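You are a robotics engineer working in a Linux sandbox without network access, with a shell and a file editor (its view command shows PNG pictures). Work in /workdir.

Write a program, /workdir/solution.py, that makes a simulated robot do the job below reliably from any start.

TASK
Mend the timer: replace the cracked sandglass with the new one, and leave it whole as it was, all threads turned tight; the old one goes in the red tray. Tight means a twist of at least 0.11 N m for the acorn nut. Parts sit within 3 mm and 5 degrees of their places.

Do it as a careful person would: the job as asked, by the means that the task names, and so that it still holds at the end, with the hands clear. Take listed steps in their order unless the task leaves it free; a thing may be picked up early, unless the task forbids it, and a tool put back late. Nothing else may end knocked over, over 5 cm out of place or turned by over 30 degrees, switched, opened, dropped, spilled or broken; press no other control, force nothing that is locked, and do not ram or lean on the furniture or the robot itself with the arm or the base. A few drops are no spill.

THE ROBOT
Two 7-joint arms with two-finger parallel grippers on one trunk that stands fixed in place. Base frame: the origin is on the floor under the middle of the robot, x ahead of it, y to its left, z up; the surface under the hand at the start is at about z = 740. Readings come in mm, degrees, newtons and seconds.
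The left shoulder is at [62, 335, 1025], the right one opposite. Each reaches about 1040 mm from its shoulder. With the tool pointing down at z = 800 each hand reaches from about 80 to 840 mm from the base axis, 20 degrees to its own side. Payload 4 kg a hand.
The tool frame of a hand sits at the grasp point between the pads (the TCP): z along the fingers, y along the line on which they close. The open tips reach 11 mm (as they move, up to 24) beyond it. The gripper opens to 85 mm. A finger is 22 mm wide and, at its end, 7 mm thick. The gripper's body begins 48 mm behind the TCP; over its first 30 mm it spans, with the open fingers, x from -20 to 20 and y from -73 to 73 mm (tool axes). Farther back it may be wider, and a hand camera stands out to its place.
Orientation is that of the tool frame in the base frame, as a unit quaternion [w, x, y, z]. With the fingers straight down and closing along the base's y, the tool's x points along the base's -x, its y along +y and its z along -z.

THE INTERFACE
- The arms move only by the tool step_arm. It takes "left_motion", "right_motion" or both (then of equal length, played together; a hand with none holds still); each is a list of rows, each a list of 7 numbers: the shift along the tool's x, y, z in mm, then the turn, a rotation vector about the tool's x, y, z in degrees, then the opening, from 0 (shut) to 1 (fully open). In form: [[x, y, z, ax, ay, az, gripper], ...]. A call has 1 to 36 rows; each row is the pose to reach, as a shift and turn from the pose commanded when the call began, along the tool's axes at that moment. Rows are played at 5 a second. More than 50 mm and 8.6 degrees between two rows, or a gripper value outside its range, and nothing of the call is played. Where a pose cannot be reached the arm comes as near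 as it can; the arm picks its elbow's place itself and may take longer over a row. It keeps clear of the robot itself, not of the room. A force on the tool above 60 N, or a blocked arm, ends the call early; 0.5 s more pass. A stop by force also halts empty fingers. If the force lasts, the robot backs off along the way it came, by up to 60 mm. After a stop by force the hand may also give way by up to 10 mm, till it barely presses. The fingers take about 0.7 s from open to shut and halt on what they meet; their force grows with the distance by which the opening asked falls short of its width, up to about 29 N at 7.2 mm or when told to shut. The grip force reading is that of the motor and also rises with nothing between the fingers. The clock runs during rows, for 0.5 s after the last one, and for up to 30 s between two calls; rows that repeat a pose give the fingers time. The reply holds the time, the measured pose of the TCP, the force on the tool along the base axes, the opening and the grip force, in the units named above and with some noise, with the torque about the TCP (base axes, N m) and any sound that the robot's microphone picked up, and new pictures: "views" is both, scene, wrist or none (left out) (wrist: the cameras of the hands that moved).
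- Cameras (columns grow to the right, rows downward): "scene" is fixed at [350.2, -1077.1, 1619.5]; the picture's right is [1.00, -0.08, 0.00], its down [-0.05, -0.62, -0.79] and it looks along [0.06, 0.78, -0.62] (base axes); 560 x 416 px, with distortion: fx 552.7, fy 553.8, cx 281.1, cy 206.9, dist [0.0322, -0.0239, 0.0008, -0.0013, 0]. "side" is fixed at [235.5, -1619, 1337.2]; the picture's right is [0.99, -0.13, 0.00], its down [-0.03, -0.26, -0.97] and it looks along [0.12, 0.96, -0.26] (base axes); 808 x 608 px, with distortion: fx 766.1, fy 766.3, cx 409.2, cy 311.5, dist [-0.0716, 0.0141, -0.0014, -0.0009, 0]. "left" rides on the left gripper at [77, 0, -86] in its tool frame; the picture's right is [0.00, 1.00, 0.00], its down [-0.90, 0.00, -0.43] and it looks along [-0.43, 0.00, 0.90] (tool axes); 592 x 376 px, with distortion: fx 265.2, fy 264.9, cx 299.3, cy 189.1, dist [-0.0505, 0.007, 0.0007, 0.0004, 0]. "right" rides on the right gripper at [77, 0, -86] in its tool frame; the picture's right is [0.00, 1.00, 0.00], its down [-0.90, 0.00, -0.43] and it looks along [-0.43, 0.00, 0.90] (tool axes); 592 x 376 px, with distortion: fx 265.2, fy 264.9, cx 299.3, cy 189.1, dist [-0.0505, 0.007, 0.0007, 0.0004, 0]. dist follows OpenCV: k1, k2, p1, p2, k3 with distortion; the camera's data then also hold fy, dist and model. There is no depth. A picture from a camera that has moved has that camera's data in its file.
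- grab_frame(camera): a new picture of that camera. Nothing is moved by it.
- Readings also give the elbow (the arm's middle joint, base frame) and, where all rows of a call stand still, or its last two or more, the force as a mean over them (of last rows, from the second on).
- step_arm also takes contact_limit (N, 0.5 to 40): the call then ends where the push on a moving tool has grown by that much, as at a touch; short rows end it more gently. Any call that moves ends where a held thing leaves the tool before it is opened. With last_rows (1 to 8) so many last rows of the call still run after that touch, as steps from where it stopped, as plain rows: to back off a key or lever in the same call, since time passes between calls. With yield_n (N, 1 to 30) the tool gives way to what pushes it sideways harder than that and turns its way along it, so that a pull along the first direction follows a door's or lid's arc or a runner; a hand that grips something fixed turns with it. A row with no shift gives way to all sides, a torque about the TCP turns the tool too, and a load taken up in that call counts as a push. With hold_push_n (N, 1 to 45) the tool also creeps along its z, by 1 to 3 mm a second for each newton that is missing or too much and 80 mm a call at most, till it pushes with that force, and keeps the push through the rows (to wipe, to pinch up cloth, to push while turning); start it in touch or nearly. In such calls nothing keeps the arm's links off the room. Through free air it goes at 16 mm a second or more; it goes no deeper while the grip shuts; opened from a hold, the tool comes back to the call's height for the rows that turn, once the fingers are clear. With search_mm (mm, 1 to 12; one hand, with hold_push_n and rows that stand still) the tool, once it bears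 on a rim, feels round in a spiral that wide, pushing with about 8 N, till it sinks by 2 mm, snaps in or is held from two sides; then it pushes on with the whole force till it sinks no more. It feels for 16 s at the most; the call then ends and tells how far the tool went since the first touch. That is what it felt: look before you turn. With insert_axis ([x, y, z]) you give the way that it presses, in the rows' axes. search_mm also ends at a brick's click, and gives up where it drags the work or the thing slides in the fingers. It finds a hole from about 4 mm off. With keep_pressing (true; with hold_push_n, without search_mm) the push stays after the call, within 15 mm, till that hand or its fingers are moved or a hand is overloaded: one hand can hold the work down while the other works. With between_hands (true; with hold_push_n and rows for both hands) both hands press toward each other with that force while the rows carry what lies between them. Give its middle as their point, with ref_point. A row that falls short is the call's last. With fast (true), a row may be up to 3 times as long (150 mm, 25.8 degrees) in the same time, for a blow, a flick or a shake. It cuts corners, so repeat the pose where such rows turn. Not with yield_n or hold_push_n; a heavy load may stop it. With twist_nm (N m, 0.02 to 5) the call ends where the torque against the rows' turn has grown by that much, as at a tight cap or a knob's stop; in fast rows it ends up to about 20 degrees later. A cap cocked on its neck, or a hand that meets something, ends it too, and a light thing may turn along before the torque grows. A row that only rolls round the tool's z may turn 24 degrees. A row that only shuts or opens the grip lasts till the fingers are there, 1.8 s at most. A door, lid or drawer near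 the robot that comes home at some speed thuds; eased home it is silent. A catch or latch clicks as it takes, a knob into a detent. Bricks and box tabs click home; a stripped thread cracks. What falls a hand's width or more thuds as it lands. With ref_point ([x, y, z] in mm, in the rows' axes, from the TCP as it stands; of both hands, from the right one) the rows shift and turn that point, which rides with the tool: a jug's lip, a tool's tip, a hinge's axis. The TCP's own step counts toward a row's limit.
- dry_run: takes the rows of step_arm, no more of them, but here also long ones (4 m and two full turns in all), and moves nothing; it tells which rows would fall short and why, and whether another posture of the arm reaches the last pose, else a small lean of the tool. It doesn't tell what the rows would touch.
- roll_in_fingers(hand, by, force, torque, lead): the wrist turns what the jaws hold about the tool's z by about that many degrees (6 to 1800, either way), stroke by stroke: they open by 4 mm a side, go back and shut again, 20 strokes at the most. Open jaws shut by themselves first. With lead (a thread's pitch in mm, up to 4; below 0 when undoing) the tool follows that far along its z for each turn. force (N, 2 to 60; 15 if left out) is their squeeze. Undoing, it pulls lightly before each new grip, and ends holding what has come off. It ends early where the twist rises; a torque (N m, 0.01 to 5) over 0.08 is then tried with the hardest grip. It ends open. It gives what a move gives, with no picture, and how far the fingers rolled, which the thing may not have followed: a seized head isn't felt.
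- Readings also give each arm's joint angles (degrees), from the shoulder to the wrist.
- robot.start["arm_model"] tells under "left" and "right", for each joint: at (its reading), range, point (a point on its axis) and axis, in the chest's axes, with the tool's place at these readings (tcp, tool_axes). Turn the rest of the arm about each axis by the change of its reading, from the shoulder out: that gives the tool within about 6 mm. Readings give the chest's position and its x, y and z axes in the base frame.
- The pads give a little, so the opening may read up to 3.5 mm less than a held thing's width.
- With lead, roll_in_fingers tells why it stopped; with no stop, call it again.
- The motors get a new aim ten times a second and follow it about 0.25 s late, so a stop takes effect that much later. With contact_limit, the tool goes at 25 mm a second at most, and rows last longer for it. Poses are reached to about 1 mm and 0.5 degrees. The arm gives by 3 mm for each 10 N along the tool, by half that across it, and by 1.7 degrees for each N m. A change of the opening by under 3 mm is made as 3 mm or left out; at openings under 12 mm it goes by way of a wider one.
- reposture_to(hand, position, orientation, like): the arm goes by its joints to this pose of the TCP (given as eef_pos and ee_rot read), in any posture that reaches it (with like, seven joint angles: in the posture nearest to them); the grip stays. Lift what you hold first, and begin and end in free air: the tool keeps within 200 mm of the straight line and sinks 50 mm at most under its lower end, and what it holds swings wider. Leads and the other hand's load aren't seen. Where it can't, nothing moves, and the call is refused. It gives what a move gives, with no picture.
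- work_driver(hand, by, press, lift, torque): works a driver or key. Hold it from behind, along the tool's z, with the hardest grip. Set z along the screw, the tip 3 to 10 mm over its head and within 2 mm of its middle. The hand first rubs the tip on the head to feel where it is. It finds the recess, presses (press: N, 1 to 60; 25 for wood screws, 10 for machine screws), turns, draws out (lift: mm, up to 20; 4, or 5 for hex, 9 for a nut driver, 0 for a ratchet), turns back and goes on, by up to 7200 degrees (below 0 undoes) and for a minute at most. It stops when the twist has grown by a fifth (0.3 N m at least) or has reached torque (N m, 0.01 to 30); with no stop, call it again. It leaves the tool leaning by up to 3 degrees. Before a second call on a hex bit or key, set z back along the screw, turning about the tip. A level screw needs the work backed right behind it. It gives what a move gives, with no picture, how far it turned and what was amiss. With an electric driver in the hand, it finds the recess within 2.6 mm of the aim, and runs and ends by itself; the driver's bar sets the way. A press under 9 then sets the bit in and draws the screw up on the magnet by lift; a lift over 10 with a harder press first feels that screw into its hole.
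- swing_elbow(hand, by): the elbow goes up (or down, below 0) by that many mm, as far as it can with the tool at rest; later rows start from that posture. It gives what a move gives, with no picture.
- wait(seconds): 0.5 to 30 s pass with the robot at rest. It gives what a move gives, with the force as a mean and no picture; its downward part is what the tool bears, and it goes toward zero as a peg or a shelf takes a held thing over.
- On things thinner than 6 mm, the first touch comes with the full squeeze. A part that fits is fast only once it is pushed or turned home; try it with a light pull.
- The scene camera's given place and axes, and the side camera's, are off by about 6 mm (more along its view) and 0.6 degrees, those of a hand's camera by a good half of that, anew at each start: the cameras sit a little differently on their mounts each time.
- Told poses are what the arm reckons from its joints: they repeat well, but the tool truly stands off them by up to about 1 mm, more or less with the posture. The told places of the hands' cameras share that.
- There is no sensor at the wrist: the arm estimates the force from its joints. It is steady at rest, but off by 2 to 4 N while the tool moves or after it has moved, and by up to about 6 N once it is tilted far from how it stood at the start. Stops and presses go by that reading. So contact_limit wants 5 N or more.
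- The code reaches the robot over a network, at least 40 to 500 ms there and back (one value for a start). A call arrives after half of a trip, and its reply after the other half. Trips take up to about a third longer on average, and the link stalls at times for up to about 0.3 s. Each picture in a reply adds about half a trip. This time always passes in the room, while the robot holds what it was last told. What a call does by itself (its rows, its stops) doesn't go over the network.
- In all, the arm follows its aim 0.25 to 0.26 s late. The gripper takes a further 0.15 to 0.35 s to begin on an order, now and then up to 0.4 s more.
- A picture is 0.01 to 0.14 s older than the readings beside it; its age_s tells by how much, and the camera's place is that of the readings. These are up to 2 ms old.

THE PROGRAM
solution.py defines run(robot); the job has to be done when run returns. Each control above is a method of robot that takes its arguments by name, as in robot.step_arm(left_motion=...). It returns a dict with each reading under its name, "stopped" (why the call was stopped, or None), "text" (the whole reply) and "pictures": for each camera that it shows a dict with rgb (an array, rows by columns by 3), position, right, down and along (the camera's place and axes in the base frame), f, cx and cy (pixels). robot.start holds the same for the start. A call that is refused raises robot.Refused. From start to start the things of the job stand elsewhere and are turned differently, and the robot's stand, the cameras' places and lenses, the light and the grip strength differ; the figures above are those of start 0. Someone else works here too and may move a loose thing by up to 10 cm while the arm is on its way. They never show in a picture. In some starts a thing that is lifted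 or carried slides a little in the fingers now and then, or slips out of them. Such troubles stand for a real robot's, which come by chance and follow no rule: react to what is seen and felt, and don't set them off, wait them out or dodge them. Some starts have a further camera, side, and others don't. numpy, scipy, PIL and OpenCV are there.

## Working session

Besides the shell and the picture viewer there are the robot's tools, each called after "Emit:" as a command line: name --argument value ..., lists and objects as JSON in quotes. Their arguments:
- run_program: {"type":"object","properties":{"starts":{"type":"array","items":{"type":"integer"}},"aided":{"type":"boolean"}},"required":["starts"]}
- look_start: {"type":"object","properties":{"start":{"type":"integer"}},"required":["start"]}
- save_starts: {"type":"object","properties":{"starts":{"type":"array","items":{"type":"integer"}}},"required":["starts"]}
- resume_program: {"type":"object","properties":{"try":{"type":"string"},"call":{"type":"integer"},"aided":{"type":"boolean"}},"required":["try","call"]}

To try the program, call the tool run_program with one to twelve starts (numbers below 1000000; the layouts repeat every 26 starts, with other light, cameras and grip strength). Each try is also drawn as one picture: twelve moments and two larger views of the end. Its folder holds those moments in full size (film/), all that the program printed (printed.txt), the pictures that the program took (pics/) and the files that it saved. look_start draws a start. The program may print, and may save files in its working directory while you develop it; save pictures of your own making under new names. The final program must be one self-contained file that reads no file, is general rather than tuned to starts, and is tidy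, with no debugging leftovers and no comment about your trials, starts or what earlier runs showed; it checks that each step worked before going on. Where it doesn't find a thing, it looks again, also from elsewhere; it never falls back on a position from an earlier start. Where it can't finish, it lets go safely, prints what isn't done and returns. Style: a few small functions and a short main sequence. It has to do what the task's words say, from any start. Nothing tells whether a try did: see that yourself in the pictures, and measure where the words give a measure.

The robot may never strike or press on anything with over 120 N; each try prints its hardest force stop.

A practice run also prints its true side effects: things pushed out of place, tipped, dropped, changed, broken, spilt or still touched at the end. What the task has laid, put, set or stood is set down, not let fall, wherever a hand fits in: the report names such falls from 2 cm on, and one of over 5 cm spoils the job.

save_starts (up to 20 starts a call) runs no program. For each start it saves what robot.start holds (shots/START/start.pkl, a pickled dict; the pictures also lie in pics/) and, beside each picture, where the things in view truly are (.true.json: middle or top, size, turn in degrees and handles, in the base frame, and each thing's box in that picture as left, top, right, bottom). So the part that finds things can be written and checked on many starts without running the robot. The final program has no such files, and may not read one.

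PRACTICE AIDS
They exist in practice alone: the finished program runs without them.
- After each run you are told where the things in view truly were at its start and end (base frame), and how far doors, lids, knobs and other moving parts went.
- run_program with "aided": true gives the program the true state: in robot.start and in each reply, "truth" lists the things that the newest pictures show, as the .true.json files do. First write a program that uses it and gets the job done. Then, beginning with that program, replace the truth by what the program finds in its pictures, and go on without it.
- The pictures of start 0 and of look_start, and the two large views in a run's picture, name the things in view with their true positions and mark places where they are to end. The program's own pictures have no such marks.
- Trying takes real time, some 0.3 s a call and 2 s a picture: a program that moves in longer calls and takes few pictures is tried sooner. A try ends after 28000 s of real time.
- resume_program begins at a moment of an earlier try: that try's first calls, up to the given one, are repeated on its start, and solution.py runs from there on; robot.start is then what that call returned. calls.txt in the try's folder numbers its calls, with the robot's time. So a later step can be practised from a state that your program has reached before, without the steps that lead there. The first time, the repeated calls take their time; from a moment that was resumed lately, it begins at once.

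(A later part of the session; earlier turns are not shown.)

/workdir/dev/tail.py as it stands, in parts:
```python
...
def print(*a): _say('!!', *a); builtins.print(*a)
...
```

Emit:
run_program --starts '[130,131,134,135,136,137,140,146,148,150,151,155]'

```text
start 130: the program ran to its end; ended at 1052 s after 511 calls; force stops 0; side effects: none; picture: runs/030_start130/film.png
truly, at the start (base frame, mm): sand timer frame middle [346.0, -36.0, 823.0], turned -133.0 degrees; new sandglass middle [542.0, 189.0, 813.0], turned 55.0 degrees; timer top plate middle [346.0, -36.0, 904.0], turned -133.0 degrees; acorn nut middle [382.0, -71.0, 909.0], turned -133.0 degrees; acorn nut middle [357.0, 12.0, 909.0], turned -133.0 degrees; acorn nut middle [298.0, -51.0, 909.0], turned -133.0 degrees; cracked sandglass middle [346.0, -36.0, 823.0], turned -133.0 degrees; red tray top [473.0, -296.0, 744.0], turned -90.0 degrees; red tray middle [473.0, -296.0, 755.0], turned -90.0 degrees; glass board middle [492.0, 192.0, 744.0], turned -80.0 degrees; sand timer leaflet middle [819.0, -64.0, 873.0], turned -80.0 degrees; duster middle [597.0, -546.0, 763.0], its own corners [[653.0, -537.0, 741.0], [601.0, -634.0, 747.0], [556.0, -632.0, 741.0], [613.0, -438.0, 749.0]], 19% lying open
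truly, at the end (base frame, mm): sand timer frame middle [351.0, -37.0, 823.0], turned -140.0 degrees; new sandglass middle [352.0, -38.0, 823.0], turned -83.0 degrees; timer top plate middle [351.0, -38.0, 904.0], turned -140.0 degrees; acorn nut middle [384.0, -75.0, 909.0], turned -99.0 degrees; acorn nut middle [368.0, 10.0, 909.0], turned -76.0 degrees; acorn nut middle [302.0, -46.0, 909.0], turned -79.0 degrees; cracked sandglass middle [473.0, -296.0, 809.0], turned -86.0 degrees; red tray top [473.0, -296.0, 744.0], turned -90.0 degrees; glass board middle [492.0, 192.0, 744.0], turned -80.0 degrees; red tray middle [473.0, -296.0, 755.0], turned -90.0 degrees
The timer is mended.

start 131: the program ran to its end; ended at 1259 s after 612 calls; force stops 0; side effects: none; picture: runs/030_start131/film.png
truly, at the start (base frame, mm): sand timer frame middle [536.0, 79.0, 823.0], turned -121.0 degrees; new sandglass middle [529.0, 286.0, 813.0], turned -68.0 degrees; timer top plate middle [535.0, 79.0, 904.0], turned -121.0 degrees; acorn nut middle [579.0, 53.0, 909.0], turned -121.0 degrees; acorn nut middle [536.0, 129.0, 909.0], turned -121.0 degrees; acorn nut middle [492.0, 54.0, 909.0], turned -121.0 degrees; cracked sandglass middle [536.0, 79.0, 823.0], turned -121.0 degrees; red tray top [573.0, -187.0, 744.0], turned -67.0 degrees; glass board middle [555.0, 280.0, 744.0], turned -102.0 degrees
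truly, at the end (base frame, mm): sand timer frame middle [539.0, 82.0, 823.0], turned -122.0 degrees; new sandglass middle [539.0, 82.0, 823.0], turned 170.0 degrees; timer top plate middle [539.0, 81.0, 904.0], turned -122.0 degrees; acorn nut middle [581.0, 55.0, 909.0], turned 67.0 degrees; acorn nut middle [541.0, 131.0, 909.0], turned -41.0 degrees; acorn nut middle [494.0, 58.0, 909.0], turned 52.0 degrees; cracked sandglass middle [572.0, -188.0, 809.0], turned 164.0 degrees; red tray top [573.0, -187.0, 744.0], turned -67.0 degrees; glass board middle [555.0, 280.0, 744.0], turned -102.0 degrees
screw_on: the acorn nut slipped out of the fingers
screw_on: the acorn nut slipped out of the fingers
screw_on: the acorn nut slipped out of the fingers
screw_on: the acorn nut slipped out of the fingers
The timer is mended.

start 134: the program ran to its end; ended at 1313 s after 558 calls; force stops 0; side effects: none; picture: runs/030_start134/film.png
truly, at the start (base frame, mm): sand timer frame middle [599.0, 76.0, 823.0], turned -100.0 degrees; new sandglass middle [329.0, 328.0, 765.0], turned -99.0 degrees; timer top plate middle [599.0, 76.0, 904.0], turned -100.0 degrees; acorn nut middle [649.0, 67.0, 909.0], turned -100.0 degrees; acorn nut middle [583.0, 123.0, 909.0], turned -100.0 degrees; acorn nut middle [567.0, 38.0, 909.0], turned -100.0 degrees; cracked sandglass middle [599.0, 76.0, 823.0], turned -100.0 degrees; red tray top [437.0, -210.0, 744.0], turned -107.0 degrees; red tray middle [437.0, -210.0, 755.0], turned -107.0 degrees
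truly, at the end (base frame, mm): sand timer frame middle [605.0, 77.0, 823.0], turned -102.0 degrees; new sandglass middle [606.0, 77.0, 823.0], turned -62.0 degrees; timer top plate middle [606.0, 77.0, 904.0], turned -102.0 degrees; acorn nut middle [654.0, 67.0, 909.0], turned 96.0 degrees; acorn nut middle [590.0, 125.0, 909.0], turned -76.0 degrees; acorn nut middle [572.0, 40.0, 909.0], turned 93.0 degrees; cracked sandglass middle [437.0, -210.0, 809.0], turned -87.0 degrees; red tray top [437.0, -210.0, 744.0], turned -107.0 degrees; glass board middle [487.0, 255.0, 744.0], turned -88.0 degrees
screw_on: the acorn nut has moved
The timer is mended.

start 135: the program ran to its end; ended at 1179 s after 612 calls; force stops 0; side effects: none; picture: runs/030_start135/film.png
truly, at the start (base frame, mm): sand timer frame middle [377.0, 20.0, 823.0], turned -143.0 degrees; new sandglass middle [328.0, 310.0, 765.0], turned 84.0 degrees; timer top plate middle [377.0, 20.0, 904.0], turned -143.0 degrees; acorn nut middle [407.0, -20.0, 909.0], turned -143.0 degrees; acorn nut middle [396.0, 66.0, 909.0], turned -143.0 degrees; acorn nut middle [327.0, 14.0, 909.0], turned -143.0 degrees; cracked sandglass middle [377.0, 20.0, 823.0], turned -143.0 degrees; red tray top [469.0, -237.0, 744.0], turned -90.0 degrees; glass board middle [482.0, 259.0, 744.0], turned -94.0 degrees; red tray middle [469.0, -237.0, 755.0], turned -90.0 degrees
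truly, at the end (base frame, mm): sand timer frame middle [377.0, 21.0, 823.0], turned -140.0 degrees; new sandglass middle [376.0, 21.0, 823.0], turned -131.0 degrees; timer top plate middle [377.0, 22.0, 904.0], turned -140.0 degrees; acorn nut middle [408.0, -18.0, 909.0], turned -62.0 degrees; acorn nut middle [394.0, 68.0, 909.0], turned -67.0 degrees; acorn nut middle [327.0, 12.0, 909.0], turned -92.0 degrees; cracked sandglass middle [469.0, -237.0, 809.0], turned 160.0 degrees; red tray top [469.0, -237.0, 744.0], turned -90.0 degrees; glass board middle [482.0, 259.0, 744.0], turned -94.0 degrees; sand timer leaflet middle [803.0, 10.0, 873.0], turned -86.0 degrees
replace_plate: the top plate slipped out of the fingers
The timer is mended.

start 136: the program ran to its end; ended at 1130 s after 542 calls; force stops 0; side effects: none; picture: runs/030_start136/film.png
truly, at the start (base frame, mm): sand timer frame middle [510.0, -5.0, 823.0], turned -70.0 degrees; new sandglass middle [375.0, 209.0, 765.0], turned -90.0 degrees; timer top plate middle [510.0, -6.0, 904.0], turned -70.0 degrees; acorn nut middle [557.0, 12.0, 909.0], turned -70.0 degrees; acorn nut middle [472.0, 27.0, 909.0], turned -70.0 degrees; acorn nut middle [502.0, -55.0, 909.0], turned -70.0 degrees; cracked sandglass middle [510.0, -5.0, 823.0], turned -70.0 degrees; red tray top [533.0, -250.0, 744.0], turned -80.0 degrees; glass board middle [529.0, 195.0, 744.0], turned -83.0 degrees; red tray middle [533.0, -250.0, 755.0], turned -80.0 degrees
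truly, at the end (base frame, mm): sand timer frame middle [508.0, 0.0, 823.0], turned -73.0 degrees; new sandglass middle [508.0, -1.0, 823.0], turned -110.0 degrees; timer top plate middle [507.0, -1.0, 904.0], turned -74.0 degrees; acorn nut middle [556.0, 14.0, 909.0], turned 99.0 degrees; acorn nut middle [471.0, 34.0, 909.0], turned -36.0 degrees; acorn nut middle [496.0, -49.0, 909.0], turned -61.0 degrees; cracked sandglass middle [532.0, -251.0, 809.0], turned -81.0 degrees; red tray top [533.0, -250.0, 744.0], turned -80.0 degrees; glass board middle [529.0, 195.0, 744.0], turned -83.0 degrees
The timer is mended.

start 137: the program ran to its end; ended at 1215 s after 534 calls; force stops 0; side effects: none; picture: runs/030_start137/film.png
truly, at the start (base frame, mm): sand timer frame middle [517.0, 45.0, 823.0], turned -116.0 degrees; new sandglass middle [667.0, 301.0, 813.0], turned -147.0 degrees; timer top plate middle [516.0, 45.0, 904.0], turned -116.0 degrees; acorn nut middle [562.0, 23.0, 909.0], turned -116.0 degrees; acorn nut middle [513.0, 94.0, 909.0], turned -116.0 degrees; acorn nut middle [475.0, 17.0, 909.0], turned -116.0 degrees; cracked sandglass middle [517.0, 45.0, 823.0], turned -116.0 degrees; red tray top [607.0, -206.0, 744.0], turned -110.0 degrees
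truly, at the end (base frame, mm): sand timer frame middle [511.0, 47.0, 823.0], turned -118.0 degrees; new sandglass middle [511.0, 48.0, 823.0], turned 96.0 degrees; timer top plate middle [510.0, 47.0, 904.0], turned -118.0 degrees; acorn nut middle [555.0, 24.0, 909.0], turned -116.0 degrees; acorn nut middle [509.0, 97.0, 909.0], turned 68.0 degrees; acorn nut middle [468.0, 21.0, 909.0], turned -97.0 degrees; cracked sandglass middle [625.0, -212.0, 809.0], turned -75.0 degrees; red tray top [607.0, -206.0, 744.0], turned -110.0 degrees
unscrew: the acorn nut slipped out of the fingers
The timer is mended.

start 140: the program ran to its end; ended at 1269 s after 506 calls; force stops 0; side effects: none; picture: runs/030_start140/film.png
truly, at the start (base frame, mm): sand timer frame middle [575.0, 24.0, 823.0], turned -77.0 degrees; new sandglass middle [423.0, 218.0, 813.0], turned -141.0 degrees; timer top plate middle [575.0, 24.0, 904.0], turned -77.0 degrees; acorn nut middle [624.0, 35.0, 909.0], turned -77.0 degrees; acorn nut middle [541.0, 60.0, 909.0], turned -77.0 degrees; acorn nut middle [561.0, -24.0, 909.0], turned -77.0 degrees; cracked sandglass middle [575.0, 24.0, 823.0], turned -77.0 degrees; red tray top [473.0, -257.0, 744.0], turned -86.0 degrees; red tray middle [473.0, -257.0, 755.0], turned -86.0 degrees; glass board middle [441.0, 218.0, 744.0], turned -97.0 degrees
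truly, at the end (base frame, mm): sand timer frame middle [571.0, 16.0, 823.0], turned -80.0 degrees; new sandglass middle [571.0, 15.0, 823.0], turned 140.0 degrees; timer top plate middle [571.0, 16.0, 904.0], turned -81.0 degrees; acorn nut middle [620.0, 25.0, 909.0], turned -66.0 degrees; acorn nut middle [539.0, 54.0, 909.0], turned -57.0 degrees; acorn nut middle [554.0, -31.0, 909.0], turned -64.0 degrees; cracked sandglass middle [474.0, -255.0, 809.0], turned -86.0 degrees; red tray top [473.0, -257.0, 744.0], turned -86.0 degrees; glass board middle [441.0, 218.0, 744.0], turned -97.0 degrees
The timer is mended.

start 146: the program ran to its end; ended at 1428 s after 622 calls; force stops 0; side effects: none; picture: runs/030_start146/film.png
truly, at the start (base frame, mm): sand timer frame middle [633.0, -16.0, 823.0], turned -84.0 degrees; new sandglass middle [489.0, 102.0, 765.0], turned 13.0 degrees; timer top plate middle [633.0, -16.0, 904.0], turned -84.0 degrees; acorn nut middle [683.0, -10.0, 909.0], turned -84.0 degrees; acorn nut middle [604.0, 25.0, 909.0], turned -84.0 degrees; acorn nut middle [613.0, -61.0, 909.0], turned -84.0 degrees; cracked sandglass middle [633.0, -16.0, 823.0], turned -84.0 degrees; red tray top [511.0, -237.0, 744.0], turned -129.0 degrees
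truly, at the end (base frame, mm): sand timer frame middle [633.0, -15.0, 823.0], turned -84.0 degrees; new sandglass middle [633.0, -15.0, 823.0], turned -153.0 degrees; timer top plate middle [634.0, -15.0, 904.0], turned -84.0 degrees; acorn nut middle [683.0, -9.0, 909.0], turned -55.0 degrees; acorn nut middle [604.0, 25.0, 909.0], turned -83.0 degrees; acorn nut middle [613.0, -61.0, 909.0], turned -111.0 degrees; cracked sandglass middle [511.0, -237.0, 809.0], turned -84.0 degrees; red tray top [511.0, -237.0, 744.0], turned -129.0 degrees; glass board middle [500.0, 260.0, 744.0], turned -83.0 degrees
unscrew: the acorn nut slipped out of the fingers
unscrew: the acorn nut has moved
The timer is mended.

start 148: the program ran to its end; ended at 1188 s after 561 calls; force stops 0; side effects: none; picture: runs/030_start148/film.png
truly, at the start (base frame, mm): sand timer frame middle [627.0, 154.0, 823.0], turned -69.0 degrees; new sandglass middle [385.0, 380.0, 765.0], turned -103.0 degrees; timer top plate middle [627.0, 154.0, 904.0], turned -69.0 degrees; acorn nut middle [674.0, 171.0, 909.0], turned -69.0 degrees; acorn nut middle [589.0, 186.0, 909.0], turned -69.0 degrees; acorn nut middle [619.0, 105.0, 909.0], turned -69.0 degrees; cracked sandglass middle [627.0, 154.0, 823.0], turned -69.0 degrees; red tray top [538.0, -145.0, 744.0], turned -76.0 degrees; glass board middle [539.0, 340.0, 744.0], turned -96.0 degrees
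truly, at the end (base frame, mm): sand timer frame middle [625.0, 154.0, 823.0], turned -71.0 degrees; new sandglass middle [626.0, 154.0, 823.0], turned -1.0 degrees; timer top plate middle [625.0, 155.0, 904.0], turned -71.0 degrees; acorn nut middle [673.0, 170.0, 909.0], turned 129.0 degrees; acorn nut middle [588.0, 187.0, 909.0], turned 148.0 degrees; acorn nut middle [616.0, 105.0, 909.0], turned -81.0 degrees; cracked sandglass middle [538.0, -144.0, 809.0], turned -76.0 degrees; red tray top [538.0, -145.0, 744.0], turned -76.0 degrees; red tray middle [538.0, -145.0, 755.0], turned -76.0 degrees; glass board middle [539.0, 340.0, 744.0], turned -96.0 degrees
The timer is mended.

start 150: the program ran to its end; ended at 1064 s after 510 calls; force stops 0; side effects: none; picture: runs/030_start150/film.png
truly, at the start (base frame, mm): sand timer frame middle [453.0, 103.0, 823.0], turned -120.0 degrees; new sandglass middle [422.0, 347.0, 813.0], turned -165.0 degrees; timer top plate middle [453.0, 103.0, 904.0], turned -120.0 degrees; acorn nut middle [497.0, 77.0, 909.0], turned -120.0 degrees; acorn nut middle [453.0, 153.0, 909.0], turned -120.0 degrees; acorn nut middle [410.0, 78.0, 909.0], turned -120.0 degrees; cracked sandglass middle [453.0, 103.0, 823.0], turned -120.0 degrees; red tray top [472.0, -142.0, 744.0], turned -72.0 degrees; glass board middle [484.0, 348.0, 744.0], turned -91.0 degrees; red tray middle [472.0, -142.0, 755.0], turned -72.0 degrees
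truly, at the end (base frame, mm): sand timer frame middle [444.0, 92.0, 823.0], turned -117.0 degrees; new sandglass middle [443.0, 92.0, 823.0], turned 78.0 degrees; timer top plate middle [443.0, 92.0, 904.0], turned -117.0 degrees; acorn nut middle [489.0, 69.0, 909.0], turned -52.0 degrees; acorn nut middle [441.0, 142.0, 909.0], turned -27.0 degrees; acorn nut middle [402.0, 64.0, 909.0], turned -57.0 degrees; cracked sandglass middle [471.0, -142.0, 809.0], turned -80.0 degrees; red tray top [472.0, -142.0, 744.0], turned -72.0 degrees; red tray middle [472.0, -142.0, 755.0], turned -72.0 degrees; glass board middle [484.0, 348.0, 744.0], turned -91.0 degrees; sand timer leaflet middle [812.0, 53.0, 873.0], turned -87.0 degrees
The timer is mended.

start 151: the program ran to its end; ended at 1320 s after 604 calls; force stops 0; side effects: none; picture: runs/030_start151/film.png
truly, at the start (base frame, mm): sand timer frame middle [629.0, 29.0, 823.0], turned -104.0 degrees; new sandglass middle [383.0, 270.0, 765.0], turned -81.0 degrees; timer top plate middle [629.0, 29.0, 904.0], turned -104.0 degrees; acorn nut middle [678.0, 17.0, 909.0], turned -104.0 degrees; acorn nut middle [615.0, 77.0, 909.0], turned -104.0 degrees; acorn nut middle [594.0, -7.0, 909.0], turned -104.0 degrees; cracked sandglass middle [629.0, 29.0, 823.0], turned -104.0 degrees; red tray top [492.0, -212.0, 744.0], turned -72.0 degrees; glass board middle [535.0, 300.0, 744.0], turned -90.0 degrees; red tray middle [492.0, -212.0, 755.0], turned -72.0 degrees
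truly, at the end (base frame, mm): sand timer frame middle [633.0, 30.0, 823.0], turned -105.0 degrees; new sandglass middle [633.0, 30.0, 823.0], turned -108.0 degrees; timer top plate middle [634.0, 29.0, 904.0], turned -105.0 degrees; acorn nut middle [682.0, 17.0, 909.0], turned 101.0 degrees; acorn nut middle [621.0, 78.0, 909.0], turned -107.0 degrees; acorn nut middle [598.0, -5.0, 909.0], turned 61.0 degrees; cracked sandglass middle [493.0, -210.0, 809.0], turned -86.0 degrees; red tray top [492.0, -212.0, 744.0], turned -72.0 degrees; glass board middle [535.0, 300.0, 744.0], turned -90.0 degrees
screw_on: the fingers did not close on the part
screw_on: the acorn nut slipped out of the fingers
The timer is mended.

start 155: the program ran to its end; ended at 1186 s after 513 calls; force stops 0; side effects: none; picture: runs/030_start155/film.png
truly, at the start (base frame, mm): sand timer frame middle [558.0, -32.0, 823.0], turned -156.0 degrees; new sandglass middle [475.0, 132.0, 813.0], turned 70.0 degrees; timer top plate middle [558.0, -32.0, 904.0], turned -156.0 degrees; acorn nut middle [578.0, -77.0, 909.0], turned -156.0 degrees; acorn nut middle [587.0, 9.0, 909.0], turned -156.0 degrees; acorn nut middle [508.0, -27.0, 909.0], turned -156.0 degrees; cracked sandglass middle [558.0, -32.0, 823.0], turned -156.0 degrees; red tray top [512.0, -250.0, 744.0], turned -76.0 degrees; red tray middle [512.0, -250.0, 755.0], turned -76.0 degrees
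truly, at the end (base frame, mm): sand timer frame middle [550.0, -35.0, 823.0], turned -153.0 degrees; new sandglass middle [550.0, -36.0, 823.0], turned 35.0 degrees; timer top plate middle [550.0, -36.0, 904.0], turned -153.0 degrees; acorn nut middle [573.0, -80.0, 909.0], turned -137.0 degrees; acorn nut middle [577.0, 7.0, 909.0], turned -121.0 degrees; acorn nut middle [500.0, -33.0, 909.0], turned -121.0 degrees; cracked sandglass middle [511.0, -249.0, 809.0], turned 157.0 degrees; red tray top [512.0, -250.0, 744.0], turned -76.0 degrees; glass board middle [534.0, 199.0, 744.0], turned -86.0 degrees
screw_on: the acorn nut has moved
The timer is mended.
```

```bash
cd /workdir && ls runs/030_start131 runs/030_start131/film | head -40; for s in 130 131 134 135 136 137 140 146 148 150 151 155; do echo "$s: $(grep -c roll_in_fingers runs/030_start$s/calls.txt) $(grep roll_in_fingers runs/030_start$s/calls.txt | cut -c1-220 | tail -1)"; done
```

```text
runs/030_start131:
calls.txt
film
film.png
pics
printed.txt
solution.py

runs/030_start131/film:
00_0s.png
01_48s.png
02_91s.png
03_148s.png
04_216s.png
05_301s.png
06_418s.png
07_582s.png
08_760s.png
09_939s.png
10_1101s.png
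11_1259s.png
130: 3 503 1038.2 s roll_in_fingers
131: 3 604 1245.8 s roll_in_fingers
134: 3 550 1297.2 s roll_in_fingers
135: 3 604 1167.3 s roll_in_fingers
136: 3 534 1119.8 s roll_in_fingers
137: 3 526 1200.2 s roll_in_fingers
140: 3 498 1254.7 s roll_in_fingers
146: 3 600 1393.3 s roll_in_fingers
148: 3 553 1177.3 s roll_in_fingers
150: 3 502 1052.1 s roll_in_fingers
151: 3 596 1306.0 s roll_in_fingers
155: 3 505 1174.2 s roll_in_fingers
```

View /workdir/runs/030_start131/film.png

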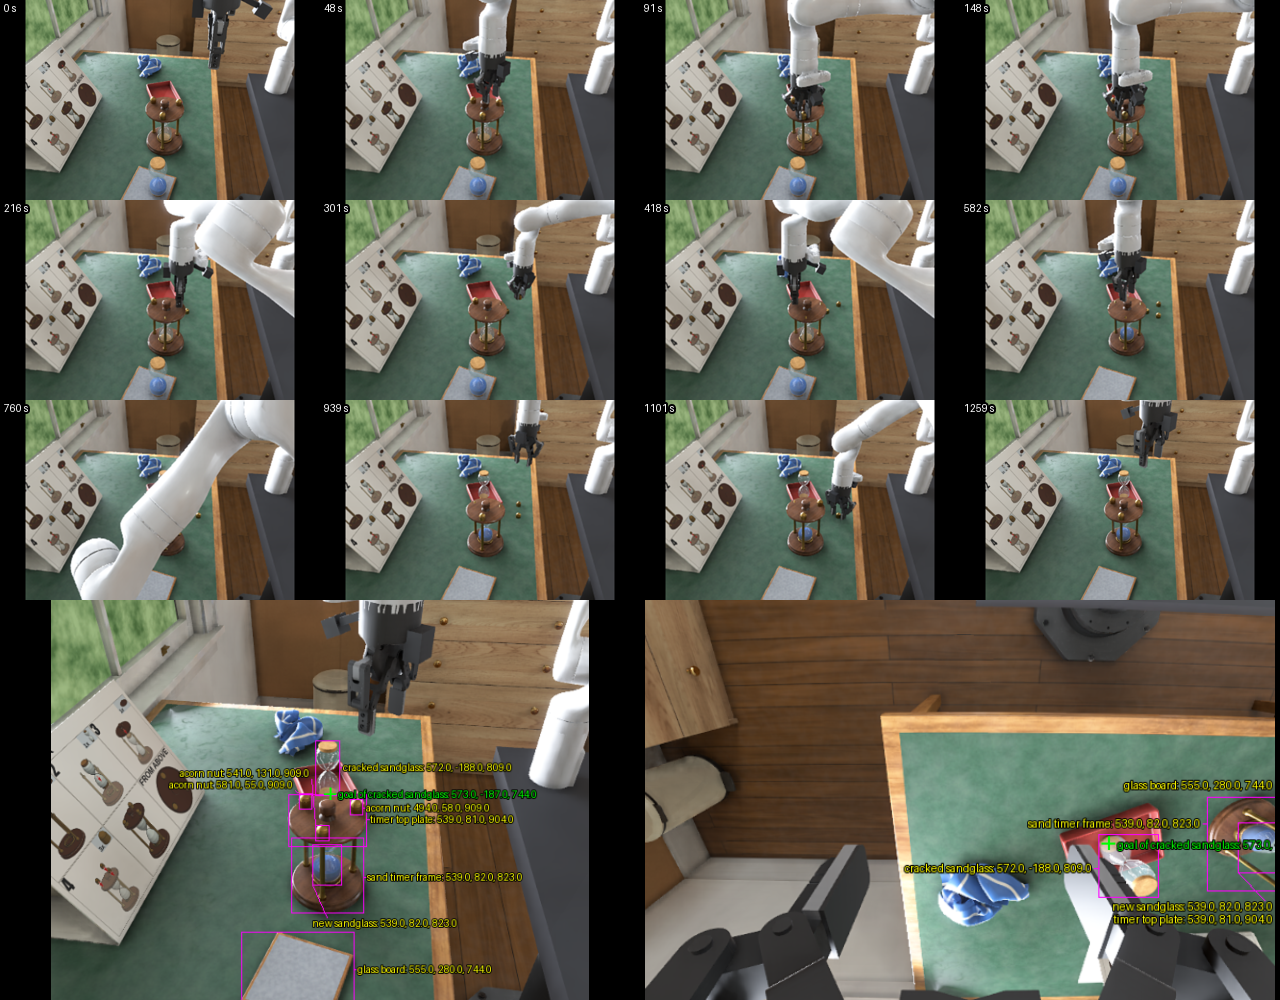

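```bash
cd /workdir && cat > /tmp/chk.py <<'E'
import numpy as np
R={130:((346,-36,-133),(351,-37,-140),(352,-38),(351,-38,-140),[(384,-75),(368,10),(302,-46)]),
131:((536,79,-121),(539,82,-122),(539,82),(539,81,-122),[(581,55),(541,131),(494,58)]),
134:((599,76,-100),(605,77,-102),(606,77),(606,77,-102),[(654,67),(590,125),(572,40)]),
135:((377,20,-143),(377,21,-140),(376,21),(377,22,-140),[(408,-18),(394,68),(327,12)]),
136:((510,-5,-70),(508,0,-73),(508,-1),(507,-1,-74),[(556,14),(471,34),(496,-49)]),
137:((517,45,-116),(511,47,-118),(511,48),(510,47,-118),[(555,24),(509,97),(468,21)]),
140:((575,24,-77),(571,16,-80),(571,15),(571,16,-81),[(620,25),(539,54),(554,-31)]),
146:((633,-16,-84),(633,-15,-84),(633,-15),(634,-15,-84),[(683,-9),(604,25),(613,-61)]),
148:((627,154,-69),(625,154,-71),(626,154),(625,155,-71),[(673,170),(588,187),(616,105)]),
150:((453,103,-120),(444,92,-117),(443,92),(443,92,-117),[(489,69),(441,142),(402,64)]),
151:((629,29,-104),(633,30,-105),(633,30),(634,29,-105),[(682,17),(621,78),(598,-5)]),
155:((558,-32,-156),(550,-35,-153),(550,-36),(550,-36,-153),[(573,-80),(577,7),(500,-33)])}
for s,(a,b,g,p,n) in R.items():
    a,b=np.array(a,float),np.array(b,float)
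    posts=np.array([b[:2]+50*np.array([np.cos(t),np.sin(t)]) for t in np.radians(b[2]+90+120*np.arange(3))])
    print(s,'frame moved %.0f mm %.0f deg'%(np.hypot(*(b-a)[:2]),b[2]-a[2]),'glass %.1f'%np.hypot(*(g-b[:2])),'plate %.1f'%np.hypot(*(p-b)[:2]),'nuts',[round(float(np.hypot(*(posts-q).T).min()),1) for q in n])
from PIL import Image
import glob
ims=[Image.open(sorted(glob.glob(f'runs/030_start{s}/film/*.png'))[-1]).convert('RGB').resize((420,312)) for s in R]
M=Image.new('RGB',(420*4,312*3))
for i,im in enumerate(ims): M.paste(im,(420*(i%4),312*(i//4)))
M.save('/tmp/ends.png')
E
python3 /tmp/chk.py
```

```text
130 frame moved 5 mm -7 deg glass 1.4 plate 1.0 nuts [0.9, 0.1, 0.4]
131 frame moved 4 mm -1 deg glass 0.0 plate 1.0 nuts [0.6, 1.0, 1.0]
134 frame moved 6 mm -2 deg glass 1.0 plate 1.0 nuts [0.4, 0.6, 0.5]
135 frame moved 1 mm 3 deg glass 1.0 plate 1.0 nuts [1.3, 0.1, 0.8]
136 frame moved 5 mm -3 deg glass 1.0 plate 1.4 nuts [0.6, 0.4, 0.8]
137 frame moved 6 mm -2 deg glass 1.0 plate 1.0 nuts [0.5, 0.3, 0.8]
140 frame moved 9 mm -3 deg glass 1.0 plate 0.0 nuts [0.4, 0.3, 0.1]
146 frame moved 1 mm 0 deg glass 0.0 plate 1.0 nuts [0.8, 0.6, 0.5]
148 frame moved 2 mm -2 deg glass 1.0 plate 1.0 nuts [0.8, 0.8, 0.5]
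150 frame moved 14 mm 3 deg glass 1.0 plate 1.0 nuts [0.5, 0.4, 0.8]
151 frame moved 4 mm -1 deg glass 0.0 plate 1.4 nuts [0.7, 1.0, 0.5]
155 frame moved 9 mm 3 deg glass 1.0 plate 1.0 nuts [0.5, 0.2, 0.6]
```

Emit:
run_program --starts '[132,133,138,139,141,142,143,144,145,147,149,152]'

```text
start 132: the program ran to its end; ended at 1052 s after 519 calls; force stops 0; side effects: none; picture: runs/031_start132/film.png
truly, at the start (base frame, mm): sand timer frame middle [545.0, 87.0, 823.0], turned -110.0 degrees; new sandglass middle [477.0, 292.0, 813.0], turned -132.0 degrees; timer top plate middle [545.0, 87.0, 904.0], turned -110.0 degrees; acorn nut middle [592.0, 70.0, 909.0], turned -110.0 degrees; acorn nut middle [536.0, 136.0, 909.0], turned -110.0 degrees; acorn nut middle [507.0, 55.0, 909.0], turned -110.0 degrees; cracked sandglass middle [545.0, 87.0, 823.0], turned -110.0 degrees; red tray top [486.0, -148.0, 744.0], turned -71.0 degrees; red tray middle [486.0, -148.0, 755.0], turned -71.0 degrees; glass board middle [544.0, 300.0, 744.0], turned -116.0 degrees
truly, at the end (base frame, mm): sand timer frame middle [549.0, 97.0, 823.0], turned -111.0 degrees; new sandglass middle [549.0, 97.0, 823.0], turned 117.0 degrees; timer top plate middle [549.0, 98.0, 904.0], turned -111.0 degrees; acorn nut middle [596.0, 80.0, 909.0], turned -42.0 degrees; acorn nut middle [541.0, 147.0, 909.0], turned -68.0 degrees; acorn nut middle [511.0, 66.0, 909.0], turned -54.0 degrees; cracked sandglass middle [485.0, -145.0, 809.0], turned -79.0 degrees; red tray top [486.0, -148.0, 744.0], turned -71.0 degrees; glass board middle [544.0, 300.0, 744.0], turned -116.0 degrees; red tray middle [486.0, -148.0, 755.0], turned -71.0 degrees
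The timer is mended.

start 133: the program ran to its end; ended at 1094 s after 522 calls; force stops 0; side effects: none; picture: runs/031_start133/film.png
truly, at the start (base frame, mm): sand timer frame middle [545.0, 46.0, 823.0], turned -141.0 degrees; new sandglass middle [419.0, 290.0, 813.0], turned 127.0 degrees; timer top plate middle [545.0, 47.0, 904.0], turned -141.0 degrees; acorn nut middle [576.0, 7.0, 909.0], turned -141.0 degrees; acorn nut middle [563.0, 93.0, 909.0], turned -141.0 degrees; acorn nut middle [496.0, 39.0, 909.0], turned -141.0 degrees; cracked sandglass middle [545.0, 46.0, 823.0], turned -141.0 degrees; red tray top [448.0, -200.0, 744.0], turned -80.0 degrees; red tray middle [448.0, -200.0, 755.0], turned -80.0 degrees; glass board middle [485.0, 319.0, 744.0], turned -107.0 degrees; sand timer leaflet middle [795.0, 198.0, 873.0], turned -95.0 degrees
truly, at the end (base frame, mm): sand timer frame middle [549.0, 41.0, 823.0], turned -141.0 degrees; new sandglass middle [548.0, 42.0, 823.0], turned 108.0 degrees; timer top plate middle [548.0, 41.0, 904.0], turned -141.0 degrees; acorn nut middle [580.0, 3.0, 909.0], turned -110.0 degrees; acorn nut middle [566.0, 88.0, 909.0], turned -115.0 degrees; acorn nut middle [499.0, 33.0, 909.0], turned -110.0 degrees; cracked sandglass middle [448.0, -200.0, 809.0], turned 156.0 degrees; red tray top [448.0, -200.0, 744.0], turned -80.0 degrees; glass board middle [485.0, 319.0, 744.0], turned -107.0 degrees; sand timer leaflet middle [795.0, 198.0, 873.0], turned -95.0 degrees
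The timer is mended.

start 138: the program ran to its end; ended at 1091 s after 513 calls; force stops 0; side effects: none; picture: runs/031_start138/film.png
truly, at the start (base frame, mm): sand timer frame middle [603.0, 142.0, 823.0], turned -110.0 degrees; new sandglass middle [463.0, 398.0, 813.0], turned -96.0 degrees; timer top plate middle [602.0, 143.0, 904.0], turned -110.0 degrees; acorn nut middle [650.0, 125.0, 909.0], turned -110.0 degrees; acorn nut middle [594.0, 192.0, 909.0], turned -110.0 degrees; acorn nut middle [564.0, 110.0, 909.0], turned -110.0 degrees; cracked sandglass middle [603.0, 142.0, 823.0], turned -110.0 degrees; red tray top [519.0, -70.0, 744.0], turned -105.0 degrees; red tray middle [519.0, -70.0, 755.0], turned -105.0 degrees; glass board middle [496.0, 395.0, 744.0], turned -70.0 degrees
truly, at the end (base frame, mm): sand timer frame middle [612.0, 145.0, 823.0], turned -103.0 degrees; new sandglass middle [613.0, 145.0, 823.0], turned 163.0 degrees; timer top plate middle [613.0, 145.0, 904.0], turned -103.0 degrees; acorn nut middle [661.0, 134.0, 909.0], turned -87.0 degrees; acorn nut middle [598.0, 193.0, 909.0], turned -91.0 degrees; acorn nut middle [578.0, 108.0, 909.0], turned -71.0 degrees; cracked sandglass middle [520.0, -70.0, 809.0], turned -73.0 degrees; red tray top [519.0, -70.0, 744.0], turned -105.0 degrees; red tray middle [519.0, -70.0, 755.0], turned -105.0 degrees
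The timer is mended.

start 139: the program ran to its end; ended at 1194 s after 529 calls; force stops 1, the hardest at 60 N; side effects: none; picture: runs/031_start139/film.png
truly, at the start (base frame, mm): sand timer frame middle [452.0, -37.0, 823.0], turned -159.0 degrees; new sandglass middle [616.0, 195.0, 813.0], turned -19.0 degrees; timer top plate middle [451.0, -37.0, 904.0], turned -159.0 degrees; acorn nut middle [470.0, -84.0, 909.0], turned -159.0 degrees; acorn nut middle [483.0, 2.0, 909.0], turned -159.0 degrees; acorn nut middle [402.0, -29.0, 909.0], turned -159.0 degrees; cracked sandglass middle [452.0, -37.0, 823.0], turned -159.0 degrees; red tray top [538.0, -280.0, 744.0], turned -88.0 degrees; red tray middle [538.0, -280.0, 755.0], turned -88.0 degrees
truly, at the end (base frame, mm): sand timer frame middle [444.0, -45.0, 823.0], turned -154.0 degrees; new sandglass middle [444.0, -45.0, 823.0], turned -53.0 degrees; timer top plate middle [443.0, -45.0, 904.0], turned -155.0 degrees; acorn nut middle [465.0, -91.0, 909.0], turned -102.0 degrees; acorn nut middle [472.0, -4.0, 909.0], turned -108.0 degrees; acorn nut middle [394.0, -42.0, 909.0], turned -167.0 degrees; cracked sandglass middle [538.0, -280.0, 809.0], turned 163.0 degrees; red tray top [538.0, -280.0, 744.0], turned -88.0 degrees; glass board middle [566.0, 198.0, 744.0], turned -90.0 degrees
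replace_plate: stopped in row 10 (left hand): the force on the tool passed its limit at 60 N (the readings are from after the stop); the commanded pose is now the measured one
replace_plate: the top plate slipped out of the fingers
The timer is mended.

start 141: the program ran to its end; ended at 1129 s after 517 calls; force stops 0; side effects: none; picture: runs/031_start141/film.png
truly, at the start (base frame, mm): sand timer frame middle [533.0, 217.0, 823.0], turned -136.0 degrees; new sandglass middle [512.0, 392.0, 813.0], turned 128.0 degrees; timer top plate middle [532.0, 217.0, 904.0], turned -136.0 degrees; acorn nut middle [567.0, 181.0, 909.0], turned -136.0 degrees; acorn nut middle [547.0, 265.0, 909.0], turned -136.0 degrees; acorn nut middle [484.0, 205.0, 909.0], turned -136.0 degrees; cracked sandglass middle [533.0, 217.0, 823.0], turned -136.0 degrees; red tray top [453.0, -61.0, 744.0], turned -59.0 degrees; red tray middle [453.0, -61.0, 755.0], turned -59.0 degrees; glass board middle [462.0, 413.0, 744.0], turned -94.0 degrees
truly, at the end (base frame, mm): sand timer frame middle [524.0, 213.0, 823.0], turned -128.0 degrees; new sandglass middle [524.0, 213.0, 823.0], turned 121.0 degrees; timer top plate middle [523.0, 213.0, 904.0], turned -128.0 degrees; acorn nut middle [564.0, 183.0, 909.0], turned 90.0 degrees; acorn nut middle [531.0, 263.0, 909.0], turned 175.0 degrees; acorn nut middle [478.0, 194.0, 909.0], turned 68.0 degrees; cracked sandglass middle [452.0, -60.0, 809.0], turned 166.0 degrees; red tray top [453.0, -61.0, 744.0], turned -59.0 degrees; red tray middle [453.0, -61.0, 755.0], turned -59.0 degrees
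The timer is mended.

start 142: the program ran to its end; ended at 1090 s after 537 calls; force stops 0; side effects: none; picture: runs/031_start142/film.png
truly, at the start (base frame, mm): sand timer frame middle [496.0, 50.0, 823.0], turned -129.0 degrees; new sandglass middle [544.0, 224.0, 813.0], turned -33.0 degrees; timer top plate middle [496.0, 50.0, 904.0], turned -129.0 degrees; acorn nut middle [535.0, 18.0, 909.0], turned -129.0 degrees; acorn nut middle [504.0, 99.0, 909.0], turned -129.0 degrees; acorn nut middle [449.0, 32.0, 909.0], turned -129.0 degrees; cracked sandglass middle [496.0, 50.0, 823.0], turned -129.0 degrees; red tray top [566.0, -232.0, 744.0], turned -70.0 degrees; glass board middle [580.0, 258.0, 744.0], turned -78.0 degrees
truly, at the end (base frame, mm): sand timer frame middle [505.0, 51.0, 823.0], turned -122.0 degrees; new sandglass middle [505.0, 52.0, 823.0], turned -33.0 degrees; timer top plate middle [505.0, 51.0, 904.0], turned -123.0 degrees; acorn nut middle [547.0, 25.0, 909.0], turned -120.0 degrees; acorn nut middle [507.0, 101.0, 909.0], turned 40.0 degrees; acorn nut middle [461.0, 28.0, 909.0], turned 29.0 degrees; cracked sandglass middle [566.0, -232.0, 809.0], turned 163.0 degrees; red tray top [566.0, -232.0, 744.0], turned -70.0 degrees; glass board middle [580.0, 258.0, 744.0], turned -78.0 degrees
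unscrew: the acorn nut slipped out of the fingers
The timer is mended.

start 143: the program ran to its end; ended at 1075 s after 514 calls; force stops 0; side effects: none; picture: runs/031_start143/film.png
truly, at the start (base frame, mm): sand timer frame middle [623.0, 121.0, 823.0], turned -111.0 degrees; new sandglass middle [585.0, 364.0, 813.0], turned -143.0 degrees; timer top plate middle [623.0, 121.0, 904.0], turned -111.0 degrees; acorn nut middle [670.0, 103.0, 909.0], turned -111.0 degrees; acorn nut middle [615.0, 170.0, 909.0], turned -111.0 degrees; acorn nut middle [584.0, 89.0, 909.0], turned -111.0 degrees; cracked sandglass middle [623.0, 121.0, 823.0], turned -111.0 degrees; red tray top [522.0, -107.0, 744.0], turned -85.0 degrees; red tray middle [522.0, -107.0, 755.0], turned -85.0 degrees
truly, at the end (base frame, mm): sand timer frame middle [624.0, 117.0, 823.0], turned -114.0 degrees; new sandglass middle [624.0, 116.0, 823.0], turned 98.0 degrees; timer top plate middle [624.0, 116.0, 904.0], turned -114.0 degrees; acorn nut middle [670.0, 97.0, 909.0], turned 111.0 degrees; acorn nut middle [619.0, 166.0, 909.0], turned -133.0 degrees; acorn nut middle [584.0, 87.0, 909.0], turned 104.0 degrees; cracked sandglass middle [522.0, -107.0, 809.0], turned -73.0 degrees; red tray top [522.0, -107.0, 744.0], turned -85.0 degrees; red tray middle [522.0, -107.0, 755.0], turned -85.0 degrees; glass board middle [539.0, 340.0, 744.0], turned -80.0 degrees
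The timer is mended.

start 144: the program ran to its end; ended at 1308 s after 591 calls; force stops 0; side effects: none; picture: runs/031_start144/film.png
truly, at the start (base frame, mm): sand timer frame middle [368.0, 51.0, 823.0], turned -54.0 degrees; new sandglass middle [446.0, 313.0, 813.0], turned -179.0 degrees; timer top plate middle [367.0, 50.0, 904.0], turned -54.0 degrees; acorn nut middle [408.0, 80.0, 909.0], turned -54.0 degrees; acorn nut middle [322.0, 71.0, 909.0], turned -54.0 degrees; acorn nut middle [373.0, 1.0, 909.0], turned -54.0 degrees; cracked sandglass middle [368.0, 51.0, 823.0], turned -54.0 degrees; red tray top [464.0, -152.0, 744.0], turned -92.0 degrees; red tray middle [464.0, -152.0, 755.0], turned -92.0 degrees; glass board middle [491.0, 318.0, 744.0], turned -94.0 degrees
truly, at the end (base frame, mm): sand timer frame middle [370.0, 50.0, 823.0], turned -54.0 degrees; new sandglass middle [370.0, 49.0, 823.0], turned 134.0 degrees; timer top plate middle [371.0, 50.0, 904.0], turned -54.0 degrees; acorn nut middle [410.0, 80.0, 909.0], turned 85.0 degrees; acorn nut middle [324.0, 70.0, 909.0], turned 49.0 degrees; acorn nut middle [375.0, 0.0, 909.0], turned -25.0 degrees; cracked sandglass middle [465.0, -153.0, 809.0], turned -80.0 degrees; red tray top [464.0, -152.0, 744.0], turned -92.0 degrees; glass board middle [491.0, 318.0, 744.0], turned -94.0 degrees; red tray middle [464.0, -152.0, 755.0], turned -92.0 degrees
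unscrew: the acorn nut slipped out of the fingers
screw_on: the acorn nut slipped out of the fingers
The timer is mended.

start 145: the program ran to its end; ended at 1094 s after 514 calls; force stops 0; side effects: none; picture: runs/031_start145/film.png
truly, at the start (base frame, mm): sand timer frame middle [492.0, 86.0, 823.0], turned -85.0 degrees; new sandglass middle [514.0, 292.0, 813.0], turned 141.0 degrees; timer top plate middle [492.0, 86.0, 904.0], turned -85.0 degrees; acorn nut middle [542.0, 91.0, 909.0], turned -85.0 degrees; acorn nut middle [463.0, 127.0, 909.0], turned -85.0 degrees; acorn nut middle [471.0, 41.0, 909.0], turned -85.0 degrees; cracked sandglass middle [492.0, 86.0, 823.0], turned -85.0 degrees; red tray top [461.0, -168.0, 744.0], turned -127.0 degrees; red tray middle [461.0, -168.0, 755.0], turned -127.0 degrees; glass board middle [454.0, 298.0, 744.0], turned -80.0 degrees
truly, at the end (base frame, mm): sand timer frame middle [486.0, 90.0, 823.0], turned -85.0 degrees; new sandglass middle [486.0, 90.0, 823.0], turned 54.0 degrees; timer top plate middle [486.0, 89.0, 904.0], turned -85.0 degrees; acorn nut middle [536.0, 94.0, 909.0], turned 100.0 degrees; acorn nut middle [458.0, 131.0, 909.0], turned 94.0 degrees; acorn nut middle [465.0, 44.0, 909.0], turned 119.0 degrees; cracked sandglass middle [462.0, -168.0, 809.0], turned -83.0 degrees; red tray top [461.0, -168.0, 744.0], turned -127.0 degrees; glass board middle [454.0, 298.0, 744.0], turned -80.0 degrees; red tray middle [461.0, -168.0, 755.0], turned -127.0 degrees
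The timer is mended.

start 147: the program ran to its end; ended at 1085 s after 502 calls; force stops 0; side effects: none; picture: runs/031_start147/film.png
truly, at the start (base frame, mm): sand timer frame middle [509.0, 29.0, 823.0], turned -81.0 degrees; new sandglass middle [415.0, 178.0, 813.0], turned -60.0 degrees; timer top plate middle [509.0, 29.0, 904.0], turned -81.0 degrees; acorn nut middle [559.0, 37.0, 909.0], turned -81.0 degrees; acorn nut middle [477.0, 67.0, 909.0], turned -81.0 degrees; acorn nut middle [492.0, -18.0, 909.0], turned -81.0 degrees; cracked sandglass middle [509.0, 29.0, 823.0], turned -81.0 degrees; red tray top [461.0, -221.0, 744.0], turned -125.0 degrees; glass board middle [432.0, 219.0, 744.0], turned -119.0 degrees; red tray middle [461.0, -221.0, 755.0], turned -125.0 degrees
truly, at the end (base frame, mm): sand timer frame middle [502.0, 30.0, 823.0], turned -82.0 degrees; new sandglass middle [502.0, 30.0, 823.0], turned -142.0 degrees; timer top plate middle [502.0, 30.0, 904.0], turned -82.0 degrees; acorn nut middle [551.0, 37.0, 909.0], turned -62.0 degrees; acorn nut middle [471.0, 70.0, 909.0], turned -76.0 degrees; acorn nut middle [483.0, -16.0, 909.0], turned -65.0 degrees; cracked sandglass middle [459.0, -219.0, 809.0], turned -84.0 degrees; red tray top [461.0, -221.0, 744.0], turned -125.0 degrees; glass board middle [432.0, 219.0, 744.0], turned -119.0 degrees
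The timer is mended.

start 149: the program ran to its end; ended at 1055 s after 513 calls; force stops 0; side effects: none; picture: runs/031_start149/film.png
truly, at the start (base frame, mm): sand timer frame middle [501.0, 47.0, 823.0], turned -23.0 degrees; new sandglass middle [601.0, 312.0, 813.0], turned 2.0 degrees; timer top plate middle [501.0, 47.0, 904.0], turned -23.0 degrees; acorn nut middle [520.0, 94.0, 909.0], turned -23.0 degrees; acorn nut middle [451.0, 41.0, 909.0], turned -23.0 degrees; acorn nut middle [531.0, 8.0, 909.0], turned -23.0 degrees; cracked sandglass middle [501.0, 47.0, 823.0], turned -23.0 degrees; red tray top [592.0, -203.0, 744.0], turned -107.0 degrees; glass board middle [564.0, 286.0, 744.0], turned -62.0 degrees; red tray middle [592.0, -203.0, 755.0], turned -107.0 degrees
truly, at the end (base frame, mm): sand timer frame middle [503.0, 51.0, 823.0], turned -21.0 degrees; new sandglass middle [503.0, 51.0, 823.0], turned -20.0 degrees; timer top plate middle [503.0, 50.0, 904.0], turned -22.0 degrees; acorn nut middle [521.0, 97.0, 909.0], turned -23.0 degrees; acorn nut middle [453.0, 43.0, 909.0], turned 27.0 degrees; acorn nut middle [534.0, 12.0, 909.0], turned 153.0 degrees; cracked sandglass middle [592.0, -204.0, 809.0], turned -76.0 degrees; red tray top [592.0, -203.0, 744.0], turned -107.0 degrees; glass board middle [564.0, 286.0, 744.0], turned -62.0 degrees
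The timer is mended.

start 152: the program ran to its end; ended at 1213 s after 522 calls; force stops 0; side effects: none; picture: runs/031_start152/film.png
truly, at the start (base frame, mm): sand timer frame middle [386.0, 2.0, 823.0], turned -101.0 degrees; new sandglass middle [426.0, 220.0, 813.0], turned 70.0 degrees; timer top plate middle [386.0, 2.0, 904.0], turned -101.0 degrees; acorn nut middle [435.0, -7.0, 909.0], turned -101.0 degrees; acorn nut middle [370.0, 50.0, 909.0], turned -101.0 degrees; acorn nut middle [353.0, -35.0, 909.0], turned -101.0 degrees; cracked sandglass middle [386.0, 2.0, 823.0], turned -101.0 degrees; red tray top [486.0, -220.0, 744.0], turned -90.0 degrees; glass board middle [487.0, 260.0, 744.0], turned -101.0 degrees; red tray middle [486.0, -220.0, 755.0], turned -90.0 degrees
truly, at the end (base frame, mm): sand timer frame middle [384.0, -3.0, 823.0], turned -93.0 degrees; new sandglass middle [383.0, -3.0, 823.0], turned -26.0 degrees; timer top plate middle [384.0, -3.0, 904.0], turned -93.0 degrees; acorn nut middle [434.0, -6.0, 909.0], turned -40.0 degrees; acorn nut middle [361.0, 41.0, 909.0], turned -67.0 degrees; acorn nut middle [357.0, -45.0, 909.0], turned -25.0 degrees; cracked sandglass middle [487.0, -221.0, 809.0], turned -83.0 degrees; red tray top [486.0, -220.0, 744.0], turned -90.0 degrees; glass board middle [487.0, 260.0, 744.0], turned -101.0 degrees; sand timer leaflet middle [802.0, -13.0, 873.0], turned -96.0 degrees
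replace_plate: the top plate has moved
The timer is mended.
```

```bash
cd /workdir && cat runs/031_start139/printed.txt; awk 'NR>=225 && NR<=300' runs/031_start139/calls.txt | cut -c1-200; ls runs/031_start139/pics | grep png | tr '\n' ' '; cat dev/pm.py
```

```text
replace_plate: stopped in row 10 (left hand): the force on the tool passed its limit at 60 N (the readings are from after the stop); the commanded pose is now the measured one
replace_plate: the top plate slipped out of the fingers
The timer is mended.
225 516.3 s grab_frame
226 518.1 s step_arm
227 521.5 s step_arm
228 523.0 s step_arm
229 526.0 s step_arm
230 529.4 s step_arm
231 529.6 s grab_frame
232 531.6 s step_arm
233 534.2 s step_arm
234 534.5 s grab_frame
235 535.9 s step_arm
236 539.0 s step_arm
237 540.9 s step_arm
238 541.2 s grab_frame
239 544.2 s step_arm
240 546.5 s step_arm
241 550.3 s step_arm
242 550.6 s grab_frame
243 552.5 s step_arm
244 552.8 s grab_frame
245 554.6 s step_arm
246 558.2 s step_arm
247 559.5 s step_arm
248 561.7 s step_arm
249 562.0 s grab_frame
250 566.1 s step_arm
251 566.3 s grab_frame
252 568.2 s step_arm
253 571.2 s step_arm
254 571.5 s grab_frame
255 572.8 s step_arm
256 575.8 s step_arm
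257 577.9 s step_arm
258 578.1 s grab_frame
259 581.1 s step_arm
260 583.7 s step_arm
261 586.8 s step_arm
262 587.1 s grab_frame
263 589.7 s step_arm
264 592.3 s step_arm
265 592.5 s grab_frame
266 593.9 s step_arm
267 594.2 s grab_frame
268 595.6 s step_arm
269 599.3 s step_arm
270 600.3 s step_arm
271 600.5 s grab_frame
272 602.1 s step_arm
273 604.1 s step_arm
274 607.4 s step_arm
275 607.7 s grab_frame
276 609.1 s step_arm
277 615.4 s step_arm
278 615.7 s grab_frame
279 617.0 s step_arm
280 620.0 s step_arm
281 621.6 s step_arm
282 621.8 s grab_frame
283 624.8 s step_arm
284 627.5 s step_arm
285 628.9 s step_arm
286 631.5 s step_arm
287 633.7 s reposture_to
288 636.5 s step_arm
289 636.7 s grab_frame
290 638.1 s step_arm
291 638.4 s grab_frame
292 639.7 s step_arm
293 646.0 s step_arm
294 646.3 s grab_frame
295 647.6 s step_arm
296 650.9 s step_arm
297 652.9 s step_arm
298 653.2 s grab_frame
299 656.2 s step_arm
300 659.0 s step_arm
000_left.png 000_right.png 000_scene.png 000_side.png 007_left.png 009_left.png 012_left.png 015_left.png 017_left.png 020_left.png 022_left.png 025_left.png 029_left.png 032_left.png 034_left.png 041_left.png 050_left.png 059_left.png 068_left.png 076_left.png 083_left.png 089_left.png 100_left.png 107_left.png 109_left.png 111_left.png 120_left.png 126_left.png 134_left.png 142_left.png 150_left.png 158_left.png 165_left.png 176_left.png 182_left.png 185_left.png 187_left.png 194_left.png 201_left.png 209_left.png 217_left.png 222_left.png 230_left.png 238_left.png 248_left.png 254_left.png 259_left.png 265_left.png 271_left.png 274_left.png 279_left.png 283_left.png 285_left.png 290_left.png 293_left.png 296_left.png 300_left.png 304_left.png 307_left.png 309_left.png 314_left.png 318_left.png 321_left.png 325_left.png 333_left.png 335_left.png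 338_left.png 342_left.png 347_left.png 350_left.png 352_left.png 356_left.png 360_left.png 363_left.png 368_left.png 372_left.png 375_left.png 377_left.png 381_left.png 384_left.png 391_left.png 396_left.png 401_left.png 408_left.png 415_left.png 423_left.png 428_left.png 430_left.png 433_left.png 438_left.png 442_left.png 445_left.png 447_left.png 451_left.png 454_left.png 461_left.png 469_left.png 476_left.png 483_left.png 491_left.png 498_left.png 504_left.png 507_left.png 510_left.png 514_left.png 518_left.png 521_left.png 523_left.png 527_left.png 530_left.png 538_left.png 545_left.png 551_left.png 558_left.png 566_left.png 573_left.png 579_left.png 581_left.png import sys,cv2,numpy as np,glob
run=sys.argv[1]; lo,hi=int(sys.argv[2]),int(sys.argv[3]); cols=int(sys.argv[4]) if len(sys.argv)>4 else 4
ims=[]
for f in sorted(glob.glob(f'/workdir/runs/{run}/pics/*_left.png')):
    n=int(f.split('/')[-1].split('_')[0])
    if lo<=n<=hi:
        im=cv2.resize(cv2.imread(f),None,fx=3/cols,fy=3/cols,interpolation=cv2.INTER_AREA); cv2.putText(im,str(n),(4,20),0,.7,(0,255,255),2); ims.append(im)
while len(ims)%cols: ims.append(ims[0]*0)
cv2.imwrite('/tmp/m.png',np.vstack([np.hstack(ims[i:i+cols]) for i in range(0,len(ims),cols)]))
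```

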